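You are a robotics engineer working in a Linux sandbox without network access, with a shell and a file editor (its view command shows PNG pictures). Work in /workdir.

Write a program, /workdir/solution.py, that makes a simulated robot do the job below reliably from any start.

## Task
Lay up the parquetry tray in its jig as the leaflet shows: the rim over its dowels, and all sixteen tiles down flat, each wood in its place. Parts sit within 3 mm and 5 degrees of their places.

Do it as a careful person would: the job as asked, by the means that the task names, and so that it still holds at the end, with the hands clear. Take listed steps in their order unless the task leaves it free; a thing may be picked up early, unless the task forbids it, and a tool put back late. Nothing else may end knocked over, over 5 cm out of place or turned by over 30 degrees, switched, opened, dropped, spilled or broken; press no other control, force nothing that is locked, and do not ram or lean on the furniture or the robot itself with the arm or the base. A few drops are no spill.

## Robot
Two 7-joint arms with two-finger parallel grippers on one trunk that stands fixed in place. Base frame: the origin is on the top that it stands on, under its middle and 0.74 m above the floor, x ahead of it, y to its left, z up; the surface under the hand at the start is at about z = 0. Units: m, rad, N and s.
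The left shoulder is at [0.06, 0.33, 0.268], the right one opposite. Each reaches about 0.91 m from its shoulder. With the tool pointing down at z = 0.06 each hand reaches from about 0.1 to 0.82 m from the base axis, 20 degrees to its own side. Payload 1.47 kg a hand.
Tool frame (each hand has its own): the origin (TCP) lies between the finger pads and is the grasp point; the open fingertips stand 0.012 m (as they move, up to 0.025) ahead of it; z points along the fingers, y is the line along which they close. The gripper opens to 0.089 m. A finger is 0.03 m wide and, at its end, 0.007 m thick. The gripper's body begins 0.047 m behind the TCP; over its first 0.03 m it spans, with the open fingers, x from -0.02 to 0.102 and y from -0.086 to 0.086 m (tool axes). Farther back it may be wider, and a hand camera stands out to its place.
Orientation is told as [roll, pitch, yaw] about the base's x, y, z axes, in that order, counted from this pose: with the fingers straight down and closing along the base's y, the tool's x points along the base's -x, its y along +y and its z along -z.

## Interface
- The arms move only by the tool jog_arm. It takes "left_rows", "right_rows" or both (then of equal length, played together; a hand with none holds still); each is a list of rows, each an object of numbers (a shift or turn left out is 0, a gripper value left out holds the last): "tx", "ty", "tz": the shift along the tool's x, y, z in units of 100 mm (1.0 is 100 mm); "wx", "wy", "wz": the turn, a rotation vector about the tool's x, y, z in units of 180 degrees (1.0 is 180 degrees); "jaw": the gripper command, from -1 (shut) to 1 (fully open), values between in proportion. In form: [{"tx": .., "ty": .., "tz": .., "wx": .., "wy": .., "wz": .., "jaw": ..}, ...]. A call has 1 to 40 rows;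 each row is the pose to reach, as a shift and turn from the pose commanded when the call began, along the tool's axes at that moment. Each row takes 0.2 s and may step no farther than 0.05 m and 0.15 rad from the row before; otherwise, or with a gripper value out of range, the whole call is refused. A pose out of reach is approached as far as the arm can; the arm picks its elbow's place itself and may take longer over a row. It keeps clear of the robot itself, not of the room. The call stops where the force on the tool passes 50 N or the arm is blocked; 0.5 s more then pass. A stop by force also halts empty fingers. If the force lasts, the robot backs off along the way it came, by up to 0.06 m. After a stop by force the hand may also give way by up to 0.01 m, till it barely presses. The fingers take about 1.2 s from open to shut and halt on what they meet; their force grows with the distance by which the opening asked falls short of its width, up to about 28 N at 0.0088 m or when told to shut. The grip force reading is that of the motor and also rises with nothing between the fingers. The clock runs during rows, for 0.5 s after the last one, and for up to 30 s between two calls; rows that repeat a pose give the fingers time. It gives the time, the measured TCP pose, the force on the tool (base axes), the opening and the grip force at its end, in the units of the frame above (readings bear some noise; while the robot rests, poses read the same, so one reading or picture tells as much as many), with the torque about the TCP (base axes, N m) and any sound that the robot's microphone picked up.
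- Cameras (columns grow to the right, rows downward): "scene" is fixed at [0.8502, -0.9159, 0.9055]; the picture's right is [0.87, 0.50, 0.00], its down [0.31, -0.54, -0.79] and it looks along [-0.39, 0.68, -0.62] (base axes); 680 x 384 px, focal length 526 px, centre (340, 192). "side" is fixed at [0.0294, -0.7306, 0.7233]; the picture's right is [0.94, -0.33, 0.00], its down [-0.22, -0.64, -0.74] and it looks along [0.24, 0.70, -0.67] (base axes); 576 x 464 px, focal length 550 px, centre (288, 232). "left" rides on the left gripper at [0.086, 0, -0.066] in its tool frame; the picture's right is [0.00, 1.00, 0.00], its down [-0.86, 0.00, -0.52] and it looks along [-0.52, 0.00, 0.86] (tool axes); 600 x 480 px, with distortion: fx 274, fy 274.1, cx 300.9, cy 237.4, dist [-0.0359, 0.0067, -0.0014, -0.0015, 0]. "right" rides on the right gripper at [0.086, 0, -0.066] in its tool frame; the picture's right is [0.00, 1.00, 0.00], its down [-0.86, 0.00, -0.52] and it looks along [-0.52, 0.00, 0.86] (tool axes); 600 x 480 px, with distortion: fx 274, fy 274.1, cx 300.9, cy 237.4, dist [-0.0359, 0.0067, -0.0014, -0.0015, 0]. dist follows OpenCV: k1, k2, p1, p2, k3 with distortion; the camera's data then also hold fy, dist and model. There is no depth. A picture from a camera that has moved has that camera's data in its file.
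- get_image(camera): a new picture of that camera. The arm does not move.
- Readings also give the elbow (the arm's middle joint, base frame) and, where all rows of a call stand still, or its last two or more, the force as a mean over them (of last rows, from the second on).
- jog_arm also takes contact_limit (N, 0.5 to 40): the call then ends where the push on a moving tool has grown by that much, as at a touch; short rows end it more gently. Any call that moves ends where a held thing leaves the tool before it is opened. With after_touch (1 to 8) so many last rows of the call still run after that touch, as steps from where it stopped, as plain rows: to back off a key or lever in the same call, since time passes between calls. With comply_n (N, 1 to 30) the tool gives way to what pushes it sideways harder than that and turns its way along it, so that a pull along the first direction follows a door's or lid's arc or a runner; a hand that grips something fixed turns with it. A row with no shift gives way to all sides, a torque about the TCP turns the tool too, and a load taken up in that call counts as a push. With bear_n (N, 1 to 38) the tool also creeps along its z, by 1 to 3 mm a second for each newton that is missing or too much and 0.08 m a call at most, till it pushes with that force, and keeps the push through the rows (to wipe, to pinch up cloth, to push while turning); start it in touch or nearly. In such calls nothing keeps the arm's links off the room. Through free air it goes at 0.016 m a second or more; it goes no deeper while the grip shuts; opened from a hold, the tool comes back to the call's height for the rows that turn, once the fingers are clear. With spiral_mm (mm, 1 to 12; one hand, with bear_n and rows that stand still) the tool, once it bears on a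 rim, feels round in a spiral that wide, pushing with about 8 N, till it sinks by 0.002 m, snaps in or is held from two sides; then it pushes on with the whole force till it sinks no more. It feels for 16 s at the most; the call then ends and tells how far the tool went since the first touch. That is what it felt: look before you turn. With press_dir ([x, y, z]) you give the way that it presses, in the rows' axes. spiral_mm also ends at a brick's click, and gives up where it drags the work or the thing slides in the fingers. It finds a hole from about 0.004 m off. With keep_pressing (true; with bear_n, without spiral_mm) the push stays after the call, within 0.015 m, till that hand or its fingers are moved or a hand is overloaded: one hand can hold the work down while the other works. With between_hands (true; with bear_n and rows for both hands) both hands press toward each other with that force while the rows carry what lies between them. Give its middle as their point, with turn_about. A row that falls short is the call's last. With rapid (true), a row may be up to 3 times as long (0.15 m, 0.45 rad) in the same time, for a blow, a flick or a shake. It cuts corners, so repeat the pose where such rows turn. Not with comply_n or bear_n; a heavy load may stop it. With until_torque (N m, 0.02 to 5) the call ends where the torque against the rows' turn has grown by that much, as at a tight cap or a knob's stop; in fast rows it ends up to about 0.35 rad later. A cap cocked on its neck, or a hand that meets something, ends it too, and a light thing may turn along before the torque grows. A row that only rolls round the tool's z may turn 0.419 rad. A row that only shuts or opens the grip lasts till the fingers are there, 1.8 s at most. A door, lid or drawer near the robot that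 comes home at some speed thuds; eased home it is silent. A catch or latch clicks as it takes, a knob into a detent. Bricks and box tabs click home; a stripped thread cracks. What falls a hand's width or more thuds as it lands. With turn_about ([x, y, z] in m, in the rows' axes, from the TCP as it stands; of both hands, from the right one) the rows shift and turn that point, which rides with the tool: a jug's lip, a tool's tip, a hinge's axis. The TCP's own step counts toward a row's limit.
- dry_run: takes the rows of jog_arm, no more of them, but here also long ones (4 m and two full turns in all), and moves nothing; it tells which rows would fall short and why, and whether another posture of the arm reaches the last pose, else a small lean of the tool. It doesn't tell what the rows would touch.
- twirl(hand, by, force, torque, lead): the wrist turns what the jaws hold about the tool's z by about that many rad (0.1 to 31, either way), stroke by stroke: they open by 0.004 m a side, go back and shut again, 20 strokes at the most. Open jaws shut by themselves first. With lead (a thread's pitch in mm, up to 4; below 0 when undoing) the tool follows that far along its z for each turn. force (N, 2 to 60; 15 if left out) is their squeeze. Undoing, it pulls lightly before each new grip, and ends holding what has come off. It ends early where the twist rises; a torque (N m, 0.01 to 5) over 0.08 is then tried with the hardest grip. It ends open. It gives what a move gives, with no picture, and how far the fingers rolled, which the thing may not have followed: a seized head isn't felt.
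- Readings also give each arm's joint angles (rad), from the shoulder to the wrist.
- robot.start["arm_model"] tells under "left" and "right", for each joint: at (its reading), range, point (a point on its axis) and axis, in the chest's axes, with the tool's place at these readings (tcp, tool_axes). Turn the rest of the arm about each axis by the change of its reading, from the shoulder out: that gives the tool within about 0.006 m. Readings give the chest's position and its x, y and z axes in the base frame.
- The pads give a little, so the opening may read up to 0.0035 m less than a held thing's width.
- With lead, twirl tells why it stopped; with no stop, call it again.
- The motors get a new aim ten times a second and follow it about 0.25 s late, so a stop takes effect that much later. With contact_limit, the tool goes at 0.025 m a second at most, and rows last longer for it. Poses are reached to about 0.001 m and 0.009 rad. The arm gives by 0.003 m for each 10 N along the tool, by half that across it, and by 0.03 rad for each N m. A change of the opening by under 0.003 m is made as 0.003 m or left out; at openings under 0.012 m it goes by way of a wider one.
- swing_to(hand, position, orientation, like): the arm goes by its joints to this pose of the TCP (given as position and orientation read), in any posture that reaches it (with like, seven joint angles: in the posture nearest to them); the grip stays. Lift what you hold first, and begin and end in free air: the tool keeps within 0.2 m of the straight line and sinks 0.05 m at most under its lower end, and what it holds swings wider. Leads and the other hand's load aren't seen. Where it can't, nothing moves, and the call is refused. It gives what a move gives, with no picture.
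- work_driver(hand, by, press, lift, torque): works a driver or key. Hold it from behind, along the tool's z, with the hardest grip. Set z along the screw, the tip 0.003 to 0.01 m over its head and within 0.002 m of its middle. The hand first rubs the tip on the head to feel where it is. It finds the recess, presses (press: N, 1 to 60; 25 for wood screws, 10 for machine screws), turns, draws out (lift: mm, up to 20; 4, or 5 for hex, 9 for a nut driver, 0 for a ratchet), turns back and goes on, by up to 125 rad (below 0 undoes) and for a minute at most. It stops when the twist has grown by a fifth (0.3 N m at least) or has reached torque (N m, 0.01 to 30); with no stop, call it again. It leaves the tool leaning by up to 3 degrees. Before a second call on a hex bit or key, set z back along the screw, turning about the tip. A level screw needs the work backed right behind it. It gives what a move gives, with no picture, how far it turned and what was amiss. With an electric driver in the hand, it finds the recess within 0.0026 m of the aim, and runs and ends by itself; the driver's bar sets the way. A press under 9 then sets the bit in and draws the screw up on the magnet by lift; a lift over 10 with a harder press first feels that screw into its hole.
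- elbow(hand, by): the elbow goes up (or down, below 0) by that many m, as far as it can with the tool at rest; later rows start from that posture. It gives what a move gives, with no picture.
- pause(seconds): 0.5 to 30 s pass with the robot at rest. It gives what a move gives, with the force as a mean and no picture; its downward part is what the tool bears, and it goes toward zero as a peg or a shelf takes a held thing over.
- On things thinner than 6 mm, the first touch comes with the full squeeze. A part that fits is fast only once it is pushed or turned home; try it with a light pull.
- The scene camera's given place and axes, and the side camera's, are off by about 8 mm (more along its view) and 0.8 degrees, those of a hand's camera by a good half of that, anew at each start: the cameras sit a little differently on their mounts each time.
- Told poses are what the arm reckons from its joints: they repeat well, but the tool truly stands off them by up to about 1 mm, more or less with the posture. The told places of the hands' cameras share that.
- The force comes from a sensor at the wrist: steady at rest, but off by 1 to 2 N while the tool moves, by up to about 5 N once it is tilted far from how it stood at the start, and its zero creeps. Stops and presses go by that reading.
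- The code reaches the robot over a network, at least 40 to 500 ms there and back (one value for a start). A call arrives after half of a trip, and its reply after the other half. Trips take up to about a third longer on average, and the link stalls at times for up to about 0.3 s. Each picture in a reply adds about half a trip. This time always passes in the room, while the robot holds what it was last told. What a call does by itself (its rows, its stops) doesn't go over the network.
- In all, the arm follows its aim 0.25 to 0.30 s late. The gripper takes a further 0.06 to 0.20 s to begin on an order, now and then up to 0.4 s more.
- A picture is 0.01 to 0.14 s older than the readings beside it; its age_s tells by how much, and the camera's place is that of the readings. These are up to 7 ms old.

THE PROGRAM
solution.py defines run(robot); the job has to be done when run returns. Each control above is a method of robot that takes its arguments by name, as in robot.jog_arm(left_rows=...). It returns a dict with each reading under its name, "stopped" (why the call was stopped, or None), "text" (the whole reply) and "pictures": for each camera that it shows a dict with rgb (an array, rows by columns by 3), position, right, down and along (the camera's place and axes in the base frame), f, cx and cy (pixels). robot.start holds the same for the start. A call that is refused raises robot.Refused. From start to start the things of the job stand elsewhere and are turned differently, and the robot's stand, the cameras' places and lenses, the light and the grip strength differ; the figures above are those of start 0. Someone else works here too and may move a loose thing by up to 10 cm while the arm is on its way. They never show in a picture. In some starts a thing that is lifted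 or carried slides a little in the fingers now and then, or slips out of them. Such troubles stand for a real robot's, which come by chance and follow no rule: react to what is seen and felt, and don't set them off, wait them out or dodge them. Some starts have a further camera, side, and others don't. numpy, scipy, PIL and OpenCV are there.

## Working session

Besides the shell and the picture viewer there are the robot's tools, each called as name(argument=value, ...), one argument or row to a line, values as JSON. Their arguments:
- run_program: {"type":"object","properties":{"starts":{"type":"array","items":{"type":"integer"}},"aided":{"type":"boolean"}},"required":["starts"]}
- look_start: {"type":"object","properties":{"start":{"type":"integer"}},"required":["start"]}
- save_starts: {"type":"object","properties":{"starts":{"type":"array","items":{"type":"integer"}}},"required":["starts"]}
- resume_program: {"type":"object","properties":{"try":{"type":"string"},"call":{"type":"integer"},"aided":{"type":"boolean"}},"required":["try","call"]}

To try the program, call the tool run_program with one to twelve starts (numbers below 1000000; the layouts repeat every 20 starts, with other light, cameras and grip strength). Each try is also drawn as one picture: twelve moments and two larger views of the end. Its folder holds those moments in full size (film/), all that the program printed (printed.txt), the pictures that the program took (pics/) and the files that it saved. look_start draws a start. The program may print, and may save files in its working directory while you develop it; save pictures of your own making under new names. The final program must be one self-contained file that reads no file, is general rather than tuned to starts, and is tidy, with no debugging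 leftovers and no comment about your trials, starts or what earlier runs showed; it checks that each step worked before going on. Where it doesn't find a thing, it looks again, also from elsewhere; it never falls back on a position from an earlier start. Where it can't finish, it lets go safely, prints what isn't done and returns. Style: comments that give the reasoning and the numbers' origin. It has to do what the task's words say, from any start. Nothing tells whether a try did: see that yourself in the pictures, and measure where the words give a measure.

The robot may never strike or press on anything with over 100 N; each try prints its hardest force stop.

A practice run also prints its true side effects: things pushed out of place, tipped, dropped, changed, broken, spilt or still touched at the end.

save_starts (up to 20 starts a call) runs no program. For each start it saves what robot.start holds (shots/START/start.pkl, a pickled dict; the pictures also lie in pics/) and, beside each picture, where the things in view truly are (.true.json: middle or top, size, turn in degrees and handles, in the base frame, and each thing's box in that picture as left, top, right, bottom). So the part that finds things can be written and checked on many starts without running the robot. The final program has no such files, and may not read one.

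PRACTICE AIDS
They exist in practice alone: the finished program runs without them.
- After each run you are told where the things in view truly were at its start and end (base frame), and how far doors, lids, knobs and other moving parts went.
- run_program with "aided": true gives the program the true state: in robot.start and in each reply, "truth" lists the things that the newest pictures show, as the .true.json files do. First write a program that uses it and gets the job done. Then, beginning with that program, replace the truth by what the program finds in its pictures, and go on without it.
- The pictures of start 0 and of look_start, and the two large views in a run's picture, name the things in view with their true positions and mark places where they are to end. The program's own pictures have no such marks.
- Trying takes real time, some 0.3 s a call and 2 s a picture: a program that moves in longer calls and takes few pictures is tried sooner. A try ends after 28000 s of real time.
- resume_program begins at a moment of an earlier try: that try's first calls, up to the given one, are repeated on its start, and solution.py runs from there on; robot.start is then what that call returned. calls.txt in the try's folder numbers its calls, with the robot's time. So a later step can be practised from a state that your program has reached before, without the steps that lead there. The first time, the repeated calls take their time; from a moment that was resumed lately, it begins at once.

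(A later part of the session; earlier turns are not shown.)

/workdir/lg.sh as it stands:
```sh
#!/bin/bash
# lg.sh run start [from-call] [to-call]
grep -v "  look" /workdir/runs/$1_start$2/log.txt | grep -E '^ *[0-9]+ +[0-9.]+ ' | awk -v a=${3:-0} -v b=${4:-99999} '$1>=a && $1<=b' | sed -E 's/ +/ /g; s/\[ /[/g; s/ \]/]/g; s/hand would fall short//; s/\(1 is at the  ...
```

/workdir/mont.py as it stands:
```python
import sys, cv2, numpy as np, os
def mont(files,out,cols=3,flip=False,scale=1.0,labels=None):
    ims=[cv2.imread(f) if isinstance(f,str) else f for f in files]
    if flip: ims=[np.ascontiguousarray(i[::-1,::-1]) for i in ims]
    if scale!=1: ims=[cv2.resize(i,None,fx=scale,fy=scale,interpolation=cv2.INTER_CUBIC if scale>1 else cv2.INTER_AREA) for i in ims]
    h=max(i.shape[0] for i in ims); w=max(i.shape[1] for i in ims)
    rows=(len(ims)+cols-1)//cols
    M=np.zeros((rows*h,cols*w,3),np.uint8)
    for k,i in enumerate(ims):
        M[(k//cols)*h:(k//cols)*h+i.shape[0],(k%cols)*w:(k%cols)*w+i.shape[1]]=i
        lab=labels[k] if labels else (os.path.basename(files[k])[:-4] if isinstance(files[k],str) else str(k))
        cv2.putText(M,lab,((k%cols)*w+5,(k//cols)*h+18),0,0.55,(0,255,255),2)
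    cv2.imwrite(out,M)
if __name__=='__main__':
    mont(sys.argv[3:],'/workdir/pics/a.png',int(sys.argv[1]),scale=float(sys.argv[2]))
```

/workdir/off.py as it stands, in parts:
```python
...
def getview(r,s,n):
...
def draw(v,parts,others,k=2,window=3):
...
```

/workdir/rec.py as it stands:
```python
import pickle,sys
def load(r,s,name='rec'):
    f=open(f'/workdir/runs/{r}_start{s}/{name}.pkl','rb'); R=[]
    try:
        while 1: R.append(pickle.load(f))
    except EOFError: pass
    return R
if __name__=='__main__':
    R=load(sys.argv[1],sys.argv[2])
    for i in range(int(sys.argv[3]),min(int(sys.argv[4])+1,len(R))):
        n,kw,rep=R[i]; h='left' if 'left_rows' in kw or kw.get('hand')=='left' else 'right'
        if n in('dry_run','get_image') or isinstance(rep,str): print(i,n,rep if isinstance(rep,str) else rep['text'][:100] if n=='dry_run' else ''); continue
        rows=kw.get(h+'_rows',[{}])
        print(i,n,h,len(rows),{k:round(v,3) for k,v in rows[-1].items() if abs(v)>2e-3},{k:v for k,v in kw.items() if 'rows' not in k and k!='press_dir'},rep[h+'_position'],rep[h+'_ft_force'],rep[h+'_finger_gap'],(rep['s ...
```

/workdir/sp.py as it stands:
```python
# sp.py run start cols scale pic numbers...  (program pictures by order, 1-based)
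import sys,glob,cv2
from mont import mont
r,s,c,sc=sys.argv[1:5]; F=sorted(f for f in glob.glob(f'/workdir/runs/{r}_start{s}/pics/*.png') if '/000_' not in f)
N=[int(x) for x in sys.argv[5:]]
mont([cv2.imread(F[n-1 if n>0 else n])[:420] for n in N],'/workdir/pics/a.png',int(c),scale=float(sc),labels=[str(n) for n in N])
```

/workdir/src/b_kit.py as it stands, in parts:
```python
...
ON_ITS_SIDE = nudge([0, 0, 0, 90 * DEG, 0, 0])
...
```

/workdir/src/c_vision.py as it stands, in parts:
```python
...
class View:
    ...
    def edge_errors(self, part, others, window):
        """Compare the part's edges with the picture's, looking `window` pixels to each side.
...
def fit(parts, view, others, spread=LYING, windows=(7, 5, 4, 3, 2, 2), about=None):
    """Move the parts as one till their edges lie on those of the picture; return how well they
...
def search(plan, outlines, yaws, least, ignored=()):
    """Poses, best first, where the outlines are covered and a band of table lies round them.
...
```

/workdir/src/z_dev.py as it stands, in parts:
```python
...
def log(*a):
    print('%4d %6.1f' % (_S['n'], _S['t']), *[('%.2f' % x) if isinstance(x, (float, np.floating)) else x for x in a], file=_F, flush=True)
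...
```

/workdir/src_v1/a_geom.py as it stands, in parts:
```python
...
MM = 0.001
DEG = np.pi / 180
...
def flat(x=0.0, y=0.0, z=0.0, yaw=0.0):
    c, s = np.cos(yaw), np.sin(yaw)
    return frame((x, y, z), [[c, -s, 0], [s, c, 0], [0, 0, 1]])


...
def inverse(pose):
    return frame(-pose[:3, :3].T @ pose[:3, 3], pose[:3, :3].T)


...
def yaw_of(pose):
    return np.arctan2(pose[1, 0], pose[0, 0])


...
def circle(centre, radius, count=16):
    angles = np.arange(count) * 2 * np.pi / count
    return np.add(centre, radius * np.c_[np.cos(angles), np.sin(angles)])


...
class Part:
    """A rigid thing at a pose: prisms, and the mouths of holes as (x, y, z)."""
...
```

```bash
cd /workdir && ls runs/013_start5 runs/013_start5/film | head -40; grep "look" runs/013_start5/log.txt | grep -i cherry | cut -c1-120 | head -40; ./lg.sh 013 5 336 | head -20
```

```text
runs/013_start5:
calls.txt
film
film.png
log.txt
pics
printed.txt
rec.pkl
snap.pkl
solution.py

runs/013_start5/film:
00_0s.png
01_27s.png
02_54s.png
03_86s.png
04_113s.png
05_144s.png
06_183s.png
07_231s.png
08_287s.png
09_360s.png
10_446s.png
11_529s.png
  32   63.5   look cherry [273.94 228.23] 39.99 0.89 1.00 [ 0.48 -0.13 -0.66]
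  32   63.5   look cherry [274.19 228.1 ] 39.45 0.86 1.00 [ 0.39 -0.26 -0.84]
  32   63.5   look cherry [ 465.5  -341.41] 119.85 0.89 1.00 [ 0.54 -0.08 -0.62]
  32   63.5   look cherry [ 213.52 -433.41] 104.44 0.88 1.00 [ 0.45 -0.19 -0.73]
  32   63.5   look cherry [ 465.73 -341.72] 118.96 0.91 0.85 [ 0.52 -0.08 -0.57]
  32   63.5   look cherry [ 295.33 -320.54] 115.70 0.91 0.97 [ 0.32 -0.36 -0.93]
  32   63.5   look cherry [ 213.05 -433.28] 104.46 0.90 1.00 [ 0.43 -0.22 -0.76]
  32   63.5   look cherry [ 465.36 -341.75] 119.97 0.91 1.00 [ 0.47 -0.14 -0.65]
  32   63.5   look cherry [ 295.62 -321.31] 115.27 0.90 1.00 [ 0.4  -0.23 -0.77]
  32   63.5   look cherry [273.05 228.12] 39.23 0.90 1.00 [ 0.4  -0.25 -0.86]
  32   63.5   look cherry [ 213.57 -434.62] 105.50 0.71 1.00 [ 0.37 -0.29 -0.85]
  52  107.1   look cherry [ 295.04 -321.47] 115.39 0.94 1.00 [ 0.41 -0.26 -0.85]
  65  125.6   look cherry [ 295.69 -320.09] 115.25 0.83 1.00 [ 0.49 -0.16 -0.76]
  83  158.9   look cherry [273.8 227.5] 39.23 0.92 0.85 [ 0.57 -0.07 -0.64]
 100  189.6   look cherry [273.37 227.98] 39.25 0.90 1.00 [ 0.46 -0.18 -0.78]
 102  193.9   look cherry [274.   227.94] 39.28 0.89 1.00 [ 0.32 -0.34 -0.92]
 127  224.1   look cherry [273.47 227.56] 39.14 0.77 1.00 [ 0.39 -0.28 -0.9 ]
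 197  317.9   look cherry [273.79 227.66] 39.12 0.90 1.00 [ 0.45 -0.2  -0.78]
 230  365.3   look cherry [ 464.93 -341.88] 119.80 0.86 1.00 [ 0.48 -0.16 -0.74]
 245  386.4   look cherry [ 463.97 -341.7 ] 119.54 0.78 1.00 [ 0.24 -0.37 -0.82]
 263  406.6   look cherry [ 465.03 -341.2 ] 120.04 0.88 1.00 [ 0.37 -0.28 -0.85]
 279  425.9   look cherry [ 295.2  -320.88] 115.56 0.93 1.00 [ 0.29 -0.38 -0.97]
 279  425.9   look cherry [ 213.19 -433.78] 105.03 0.91 0.98 [ 0.45 -0.22 -0.8 ]
 341  507.3   look cherry [ 213.26 -433.32] 104.91 0.91 1.00 [ 0.41 -0.24 -0.83]
 343  511.6   look cherry [ 212.78 -433.65] 105.01 0.89 1.00 [ 0.37 -0.29 -0.88]
 346  516.6   look cherry [ 214.16 -433.96] 104.98 0.88 1.00 [ 0.41 -0.25 -0.83]
 348  521.0   look cherry [ 213.63 -433.47] 105.19 0.90 1.00 [ 0.34 -0.32 -0.91]
 338 501.9 PIC 66
 338 501.9 tile seen 0.83 [1.68 0.] 0.28 maple
 338 501.9 == cherry tile at (0, -100) mm in the jig
 338 501.9 TROUBLE no part for it is to be seen
 341 507.3 PIC 67
 343 511.6 PIC 68
 343 511.6 == cherry tile at (0, -100) mm in the jig
 343 511.6 TROUBLE no part for it is to be seen
 346 516.6 PIC 69
 348 521.0 PIC 70
```

```bash
cd /workdir && W=170 ./lg.sh 013 1 292 345 | head -50; grep "look" runs/013_start1/log.txt | grep -E '\[ *30[67]\.[0-9]* +-24[12]' | cut -c1-120;  W=170 ./lg.sh 013 9 30 62 | head -50
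```

```text
 293 440.5 PIC 59
 293 440.5 tile seen 0.78 [0.72 1.63] 0.40 cherry
 293 440.5 == cherry tile at (-43, -25) mm in the jig
 294 440.5 dry left : row 4, 5, 6, 7, 8 (row 4: the arm would meet the other arm; short by 0.006 m and 0.017 rad; another po
 295 440.5 dry left : row 4, 5, 6, 7 (row 4: the arm would meet the other arm; short by 0.006 m and 0.017 rad; no clear post
 296 440.5 dry left : row 4, 5, 6, 7, 8 (row 4: the arm would meet the other arm; short by 0.007 m and 0.0 rad; another post
 297 440.5 dry left : row 4, 5, 6, 7 (row 4: the arm would meet the other arm; short by 0.007 m and 0.0 rad; no clear postur
 298 440.5 dry left : row 5, 6, 7, 8 (row 5: the arm would meet the other arm; short by 0.08 m and 0.244 rad; another postur
 299 440.5 dry left : row 5, 6, 7 (row 5: the arm would meet the other arm; short by 0.08 m and 0.244 rad; no clear posture 
 300 440.5 dry left : row 6, 7, 8, 9, 10 (row 6: the arm would meet the other arm; short by 0.054 m and 0.436 rad; another p
 301 440.5 dry left : row 11, 12, 13, 14, 15 (row 11: the arm would meet the other arm; short by 0.02 m and 0.175 rad; no cl
 302 440.5 dry left : row 4, 5, 6, 7, 8 (row 4: the arm would meet the other arm; short by 0.012 m and 0.0 rad; another post
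 303 440.5 dry left : row 4, 5, 6, 7 (row 4: the arm would meet the other arm; short by 0.012 m and 0.0 rad; no clear postur
 304 440.5 dry left : row 4, 5, 6, 7, 8 (row 4: the arm would meet the other arm; short by 0.014 m and 0.035 rad; another po
 305 440.5 dry left : row 4, 5, 6, 7 (row 4: the arm would meet the other arm; short by 0.014 m and 0.035 rad; no clear post
 306 440.5 dry left : row 5, 6, 7, 8 (row 5: the arm would meet the other arm; short by 0.081 m and 0.035 rad; another postu
 307 440.5 dry left : row 5, 6, 7 (row 5: the arm would meet the other arm; short by 0.081 m and 0.035 rad; no clear posture
 308 440.5 dry left : row 6, 7, 8, 9, 10 (row 6: the arm would meet the other arm; short by 0.058 m and 0.489 rad; another p
 309 440.5 dry left : row 11, 12, 13, 14, 15 (row 11: the arm would meet the other arm; short by 0.026 m and 0.227 rad; no c
 310 440.5 dry left : row 6, 7, 8, 9, 10 (row 6: the arm would meet the other arm; short by 0.047 m and 0.384 rad; another p
 311 440.5 dry left : row 11, 12, 13, 14, 15 (row 11: the arm would meet the other arm; short by 0.013 m and 0.105 rad; no c
 312 440.5 dry left : row 5, 6, 7, 8 (row 5: the arm would meet the other arm; short by 0.049 m and 0.157 rad; another postu
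 313 440.5 dry left : row 5, 6, 7 (row 5: the arm would meet the other arm; short by 0.049 m and 0.157 rad; no clear posture
 314 440.5 dry left : row 5, 6, 7 (row 5: the arm would meet the other arm; short by 0.031 m and 0.105 rad; another posture 
 315 440.5 dry left : row 5, 6, 7 (row 5: the arm would meet the other arm; short by 0.031 m and 0.105 rad; no clear posture
 316 440.5 dry left : row 5, 6, 7, 8 (row 5: the arm would meet the other arm; short by 0.065 m and 0.192 rad; another postu
 317 440.5 dry left : row 5, 6, 7 (row 5: the arm would meet the other arm; short by 0.065 m and 0.192 rad; no clear posture
 318 440.5 dry left : row 6, 7, 8 (row 6: the arm would meet the other arm; short by 0.015 m and 0.052 rad; another posture 
 319 440.5 dry left : row 6, 7, 8 (row 6: the arm would meet the other arm; short by 0.015 m and 0.052 rad; no clear posture
 320 440.5 dry left : row 4, 5, 6, 7, 8, 9 (row 4: the arm would meet the other arm; short by 0.038 m and 0.035 rad; another
 321 440.5 dry left : row 4, 5, 6, 7 (row 4: the arm would meet the other arm; short by 0.038 m and 0.035 rad; no clear post
 322 440.5 dry left : row 4, 5, 6, 7, 8 (row 4: the arm would meet the other arm; short by 0.028 m and 0.017 rad; another po
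 323 440.5 dry left : row 4, 5, 6, 7 (row 4: the arm would meet the other arm; short by 0.028 m and 0.017 rad; no clear post
 324 440.5 dry left : row 5, 6, 7, 8 (row 5: the arm would meet the other arm; short by 0.077 m and 0.227 rad; another postu
 325 440.5 dry left : row 5, 6, 7 (row 5: the arm would meet the other arm; short by 0.077 m and 0.227 rad; no clear posture
 326 440.5 dry left : row 4, 5, 6, 7, 8, 9 (row 4: the arm would meet the other arm; short by 0.045 m and 0.035 rad; another
 327 440.5 dry left : row 4, 5, 6, 7 (row 4: the arm would meet the other arm; short by 0.045 m and 0.035 rad; no clear post
 328 440.5 dry left : row 6, 7, 8 (row 6: the arm would meet the robot's body; short by 0.008 m and 0.017 rad; another postu
 329 440.5 dry left : row 6, 7, 8 (row 6: the arm would meet the robot's body; short by 0.008 m and 0.017 rad; no clear post
 330 440.5 dry left : row 4, 5, 6, 7, 8 (row 4: the arm would meet the other arm; short by 0.049 m and 0.07 rad; another pos
 331 440.5 dry left : row 4, 5, 6, 7 (row 4: the arm would meet the other arm; short by 0.049 m and 0.07 rad; no clear postu
 332 440.5 dry left : row 4, 5, 6, 7, 8 (row 4: the arm would meet the other arm; short by 0.016 m and 0.0 rad; another post
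 333 440.5 dry left : row 4, 5, 6, 7 (row 4: the arm would meet the other arm; short by 0.016 m and 0.0 rad; no clear postur
 334 440.5 dry left : row 4, 5, 6, 7, 8 (row 4: the arm would meet the other arm; short by 0.052 m and 0.07 rad; another pos
 335 440.5 dry left : row 4, 5, 6, 7 (row 4: the arm would meet the other arm; short by 0.052 m and 0.07 rad; no clear postu
 336 440.5 dry left : row 6, 7, 8 (row 6: the arm would meet the other arm; short by 0.015 m and 0.052 rad; another posture 
 337 440.5 dry left : row 6, 7, 8 (row 6: the arm would meet the other arm; short by 0.015 m and 0.052 rad; no clear posture
 337 440.5 TROUBLE no part for it can be reached
 340 449.1 PIC 60
 342 453.4 PIC 61
  33   63.3   look cherry [ 307.29 -242.7 ] 120.14 0.90 1.00 [ 0.47 -0.16 -0.73]
  33   63.3   look cherry [ 307.52 -241.4 ] 120.56 0.89 0.98 [ 0.5  -0.11 -0.66]
  33   63.3   look cherry [ 307.2  -242.04] 119.87 0.88 1.00 [ 0.44 -0.17 -0.71]
 100  192.2   look walnut [ 306.8  -242.76] 120.12 0.66 0.95 [ 0.01 -0.68 -1.28]
 155  263.9   look cherry [ 307.06 -241.78] 120.02 0.93 1.00 [ 0.27 -0.37 -0.95]
 30 61.7 PIC 11
 32 65.1 PIC 12
 32 65.1 calibrated left 0.98 [3.24 1.85 3.03 3.45 7. -0.04] [309.86 -0.11] 2.69
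 32 65.1 loose cccceemmmmmmrrwwwwww (array([0.54, 0.02]), 0)
 32 65.1 == rim rail at (96, 0) mm in the jig
 32 65.1 TROUBLE no part for it can be reached
 35 80.9 PIC 13
 37 86.0 PIC 14
 37 86.0 == rim rail at (96, 0) mm in the jig
 40 90.1 PIC 15
 40 90.1 hover left rail [459.54 106.11] 0.25 [-1.1 -0.35 0. 0. -0. -1.3]
 43 92.1 PIC 16
 43 92.1 hover left rail [459.45 106.24] 0.27 [0.14 -0. 0. -0. 0. 1.52]
 46 97.5 gripped 17.90 [0.46 0.1 -0.1] [0.1 0.1 0.2]
 49 104.2 PIC 17
 49 104.2 in hand 0.78 [-0.48 0.07 0.02 0.03 -0.03 -2.18]
 49 104.2 in hand 0.97 [-0.04 0.11 -0.06 2.43 -24.29 -2.54]
 49 104.2 jig 0.77 [-0.41 0.58 -1.28]
 51 107.5 down True [0.31 -0.46 0.56] [0.2 0. 1.5]
 54 109.9 PIC 18
 54 109.9 rim seen 0.97 [-0.29 -0.09 -0. -0. 0. -5.11]
 54 109.9 == rim rail at (-96, 0) mm in the jig
 54 109.9 TROUBLE no part for it can be reached
 57 113.2 PIC 19
 59 118.2 PIC 20
 59 118.2 == rim rail at (-96, 0) mm in the jig
 59 118.2 TROUBLE no part for it can be reached
 62 124.2 PIC 21
```

```bash
cd /workdir && python3 sp.py 013 9 3 0.7 2 3 5 6 15 17 && python3 - <<'E'
import json,glob
for f in glob.glob('shots/9/pics/*scene*.true.json')+glob.glob('shots/9/*scene*.true.json'):
    d=json.load(open(f))
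    for t in (d if isinstance(d,list) else d.get('things',d)):
        print(str(t)[:200])
E
grep "look rail" runs/013_start9/log.txt | cut -c1-100
```

```text
{'name': 'rim rail', 'centre': [0.459, 0.107, 0.013], 'size': [0.17, 0.018, 0.026], 'yaw': -90.0, 'tilt': 0, 'foot_top_z': [0.0, 0.026], 'box': [385, 210, 446, 246]}
{'name': 'rim end', 'centre': [0.22, -0.493, 0.013], 'size': [0.09, 0.209, 0.026], 'yaw': -83.0, 'tilt': 0, 'foot_top_z': [0.0, 0.026], 'box': [118, 212, 177, 280]}
{'name': 'rim rail', 'centre': [0.529, -0.117, 0.013], 'size': [0.17, 0.018, 0.026], 'yaw': -92.0, 'tilt': 0, 'foot_top_z': [0.0, 0.026], 'box': [312, 271, 383, 312]}
{'name': 'rim end', 'centre': [0.422, 0.475, 0.013], 'size': [0.09, 0.209, 0.026], 'yaw': 94.0, 'tilt': 0, 'foot_top_z': [0.0, 0.026], 'box': [486, 143, 546, 199]}
{'name': 'maple tile', 'centre': [0.465, 0.242, 0.007], 'size': [0.086, 0.05, 0.014], 'yaw': -121.0, 'tilt': 0, 'foot_top_z': [0.0, 0.014], 'box': [446, 201, 481, 220]}
{'name': 'maple tile', 'centre': [0.386, -0.242, 0.007], 'size': [0.086, 0.05, 0.014], 'yaw': -61.0, 'tilt': 0, 'foot_top_z': [0.0, 0.014], 'box': [259, 250, 283, 280]}
{'name': 'maple tile', 'centre': [0.386, 0.334, 0.007], 'size': [0.086, 0.05, 0.014], 'yaw': -120.0, 'tilt': 0, 'foot_top_z': [0.0, 0.014], 'box': [457, 167, 490, 184]}
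{'name': 'maple tile', 'centre': [0.179, -0.249, 0.007], 'size': [0.086, 0.05, 0.014], 'yaw': -25.0, 'tilt': 0, 'foot_top_z': [0.0, 0.014], 'box': [227, 187, 248, 217]}
{'name': 'maple tile', 'centre': [0.316, 0.216, 0.007], 'size': [0.086, 0.05, 0.014], 'yaw': -102.0, 'tilt': 0, 'foot_top_z': [0.0, 0.014], 'box': [406, 165, 436, 182]}
{'name': 'maple tile', 'centre': [0.387, -0.346, 0.007], 'size': [0.086, 0.05, 0.014], 'yaw': -61.0, 'tilt': 0, 'foot_top_z': [0.0, 0.014], 'box': [213, 269, 241, 301]}
{'name': 'walnut tile', 'centre': [0.118, 0.131, 0.007], 'size': [0.086, 0.05, 0.014], 'yaw': -121.0, 'tilt': 0, 'foot_top_z': [0.0, 0.014], 'box': [342, 130, 372, 145]}
{'name': 'walnut tile', 'centre': [0.511, 0.358, 0.007], 'size': [0.086, 0.05, 0.014], 'yaw': -100.0, 'tilt': 0, 'foot_top_z': [0.0, 0.014], 'box': [497, 197, 527, 215]}
{'name': 'walnut tile', 'centre': [0.165, 0.278, 0.007], 'size': [0.086, 0.05, 0.014], 'yaw': -104.0, 'tilt': 0, 'foot_top_z': [0.0, 0.014], 'box': [395, 124, 424, 138]}
{'name': 'walnut tile', 'centre': [0.307, -0.334, 0.007], 'size': [0.086, 0.05, 0.014], 'yaw': -62.0, 'tilt': 0, 'foot_top_z': [0.0, 0.014], 'box': [207, 240, 234, 269]}
{'name': 'walnut tile', 'centre': [0.466, -0.365, 0.007], 'size': [0.086, 0.05, 0.014], 'yaw': -77.0, 'tilt': 0, 'foot_top_z': [0.0, 0.014], 'box': [213, 305, 249, 333]}
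{'name': 'walnut tile', 'centre': [0.386, 0.242, 0.007], 'size': [0.086, 0.05, 0.014], 'yaw': -119.0, 'tilt': 0, 'foot_top_z': [0.0, 0.014], 'box': [428, 180, 462, 197]}
  32   65.1   look rail [458.97 107.08] -90.00 0.82 0.82 
  32   65.1   look rail [459.2 107.1] -89.97 0.86 1.00 
  32   65.1   look rail [ 528.92 -117.04] -92.27 0.81 0.97 
  32   65.1   look rail [ 529.17 -117.34] -92.35 0.82 1.00 
  32   65.1   look rail [459.48 107.58] -90.13 0.75 1.00 
  35   80.9   look rail [459.89 107.21] -90.03 0.78 1.00 
  40   90.1   look rail [459.54 106.11] -89.96 0.83 1.00 
  43   92.1   look rail [459.45 106.24] -90.05 0.86 1.00 
  57  113.2   look rail [ 529.41 -117.26] -92.32 0.84 1.00 
  59  118.2   look rail [ 528.96 -117.2 ] -92.19 0.82 1.00 
  62  124.2   look rail [ 529.1 -117.4] -92.35 0.84 1.00 
  64  129.2   look rail [ 528.64 -117.3 ] -92.13 0.81 1.00 
```

View /workdir/pics/a.png

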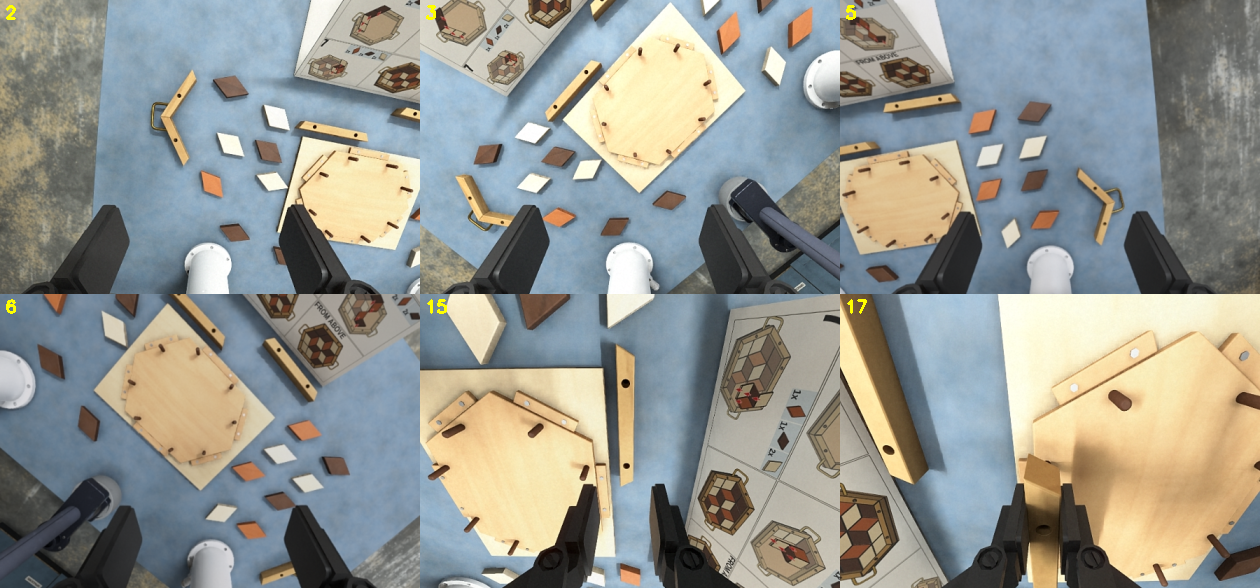

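```bash
cd /workdir && cat > col.py <<'E'
import re,glob,numpy as np,collections
D=[]
for f in sorted(glob.glob('runs/01[0-9]_start*/log.txt')):
    L=[]
    for l in open(f):
        m=re.search(r'look (maple|cherry|walnut|tile) \[([^\]]*)\] (\S+) (\S+) (\S+) \[([^\]]*)\]',l)
        if m and float(m[5])>0.72: L.append((m[1],np.array(m[2].split(),float),np.array(m[6].split(),float)))
    for w,p,c in L:
        v=collections.Counter(w2 for w2,p2,_ in L if np.linalg.norm(p-p2)<10).most_common(1)[0][0]
        D.append((v,w,c,f,p))
for w in ('maple','cherry','walnut','tile'):
    C=np.array([c for v,_,c,_,_ in D if v==w])
    if not len(C): continue
    F=np.c_[C.mean(1),C[:,0]-C[:,1],C[:,0]-C[:,2]]
    print(w,len(C)); print(np.percentile(F,[0,1,10,50,90,99,100],axis=0).T.round(2))
for v,w,c,f,p in D:
    if v!=w or w=='tile': print(v,w,c,f,p)
import cv2
im=np.full((600,700,3),255,np.uint8)
for v,w,c,f,p in D:
    cv2.circle(im,(int(100+350*(c[0]-c[2])),int(250-250*c.mean())),2,{'maple':(0,180,0),'cherry':(0,0,255),'walnut':(255,0,0),'tile':(0,0,0)}[v],-1)
cv2.imwrite('pics/a.png',im)
E
python3 col.py
```

```text
Traceback (most recent call last):
  File "/workdir/col.py", line 7, in <module>
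    if m and float(m[5])>0.72: L.append((m[1],np.array(m[2].split(),float),np.array(m[6].split(),float)))
             ~~~~~^^^^^^
ValueError: could not convert string to float: '[0.85]'
```

```bash
cd /workdir && sed -i "s#runs/01\[0-9\]_start#runs/01[123]_start#" col.py && python3 col.py 2>&1 | cut -c1-150 | head -70
```

```text
Traceback (most recent call last):
  File "/workdir/col.py", line 7, in <module>
    if m and float(m[5])>0.72: L.append((m[1],np.array(m[2].split(),float),np.array(m[6].split(),float)))
             ~~~~~^^^^^^
ValueError: could not convert string to float: '[0.85]'
```

```bash
cd /workdir && sed -i "s#runs/01\[123\]_start#runs/01[23]_start#" col.py && python3 col.py 2>&1 | cut -c1-150 | head -70
```

```text
Traceback (most recent call last):
  File "/workdir/col.py", line 7, in <module>
    if m and float(m[5])>0.72: L.append((m[1],np.array(m[2].split(),float),np.array(m[6].split(),float)))
             ~~~~~^^^^^^
ValueError: could not convert string to float: '[0.85]'
```

```bash
cd /workdir && grep -h " look " runs/012_start1/log.txt | sed -n '3,5p'; sed -i 's/    if m and float(m\[5\])>0.72:/    if m and float(m[5].strip("[]"))>0.72:/' col.py && python3 col.py 2>&1 | cut -c1-150 | head -70
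```

```text
  33   63.6   look walnut [214.07 337.16] 65.21 0.85 [1.0] [ 0.01 -0.4  -0.68]
  33   63.6   look end [292.09 484.9 ] 92.30 0.84 [0.99] 
  33   63.6   look walnut [550.04 262.32] 60.97 0.84 [1.0] [ 0.05 -0.33 -0.58]
maple 463
[[-0.    0.2   0.3   0.41  0.48  0.55  0.58]
 [ 0.11  0.11  0.16  0.22  0.24  0.27  0.3 ]
 [ 0.17  0.24  0.34  0.45  0.5   0.52  0.52]]
cherry 316
[[-0.74 -0.55 -0.33 -0.16 -0.05  0.04  0.12]
 [ 0.52  0.55  0.6   0.64  0.67  0.69  0.7 ]
 [ 0.95  1.03  1.12  1.2   1.27  1.3   1.3 ]]
walnut 438
[[-1.31 -0.97 -0.79 -0.57 -0.42 -0.3  -0.26]
 [ 0.32  0.36  0.4   0.44  0.48  0.5   0.5 ]
 [ 0.54  0.59  0.66  0.76  0.85  0.89  0.9 ]]
cherry walnut [ 0.1  -0.58 -1.17] runs/012_start0/log.txt [ 227.28 -118.4 ]
cherry walnut [-0.08 -0.78 -1.37] runs/012_start2/log.txt [ 296.84 -214.64]
cherry walnut [ 0.01 -0.68 -1.28] runs/013_start1/log.txt [ 306.8  -242.76]
walnut tile [-0.87 -1.34 -1.67] runs/013_start5/log.txt [ 307.24 -434.13]
cherry walnut [-0.   -0.7  -1.28] runs/013_start5/log.txt [ 213.03 -433.4 ]
walnut tile [-0.85 -1.34 -1.74] runs/013_start8/log.txt [ 305.91 -434.09]
```

```bash
cd /workdir && cat > t3.py <<'E'
from off import *
ims=[]
for r,s in (('013','9'),('013','5'),('013','3')):
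    j,_=getview(r,s,14)
    sn=load(r,s,'snap'); M={x['arm']:x['mount'] for x in sn[:20]}
    for n in (2,3,5,6):
        _,v=getview(r,s,n); v.arm.mount=M[v.arm.name]
        L=Part('leaflet',j.leaflet.pose@np.eye(4)); L.pose=L.pose@inverse(ON_ITS_SIDE)@flat(12*MM)@ON_ITS_SIDE
        p0=L.pose@inverse(ON_ITS_SIDE)
        q=fit([L],v,(),about=p0)
        p=L.pose@inverse(ON_ITS_SIDE)
        print(s,n,round(q,2),p0[:2,3]/MM,p[:2,3]/MM,round(yaw_of(p)/DEG,2),len(v.edge_errors(L,(),3)[0]))
        if s=='9': ims.append(draw(v,[L],(),1))
mont(ims,'pics/a.png',2,scale=1.0)
E
python3 t3.py
```

```text
9 2 1.0 [555.  15.] [562.33   8.74] 0.23 12
9 3 0.92 [555.  15.] [563.9   10.88] 0.05 11
9 5 0.88 [555.  15.] [550.71  14.78] 0.11 16
9 6 1.0 [555.  15.] [553.29  16.69] 0.62 12
5 2 1.0 [542.5 -52.5] [540.33 -57.12] 0.72 12
5 3 0.92 [542.5 -52.5] [542.05 -54.53] 0.7 11
5 5 1.0 [542.5 -52.5] [539.64 -48.26] 1.02 18
5 6 1.0 [542.5 -52.5] [540.69 -49.98] 1.02 13
3 2 0.92 [ 530. -120.] [ 536.5  -131.11] 0.74 11
3 3 0.75 [ 530. -120.] [ 530.29 -120.76] 0.14 9
3 5 0.95 [ 530. -120.] [ 537.15 -116.61] 0.24 21
3 6 1.0 [ 530. -120.] [ 538.69 -120.35] 0.18 14
```

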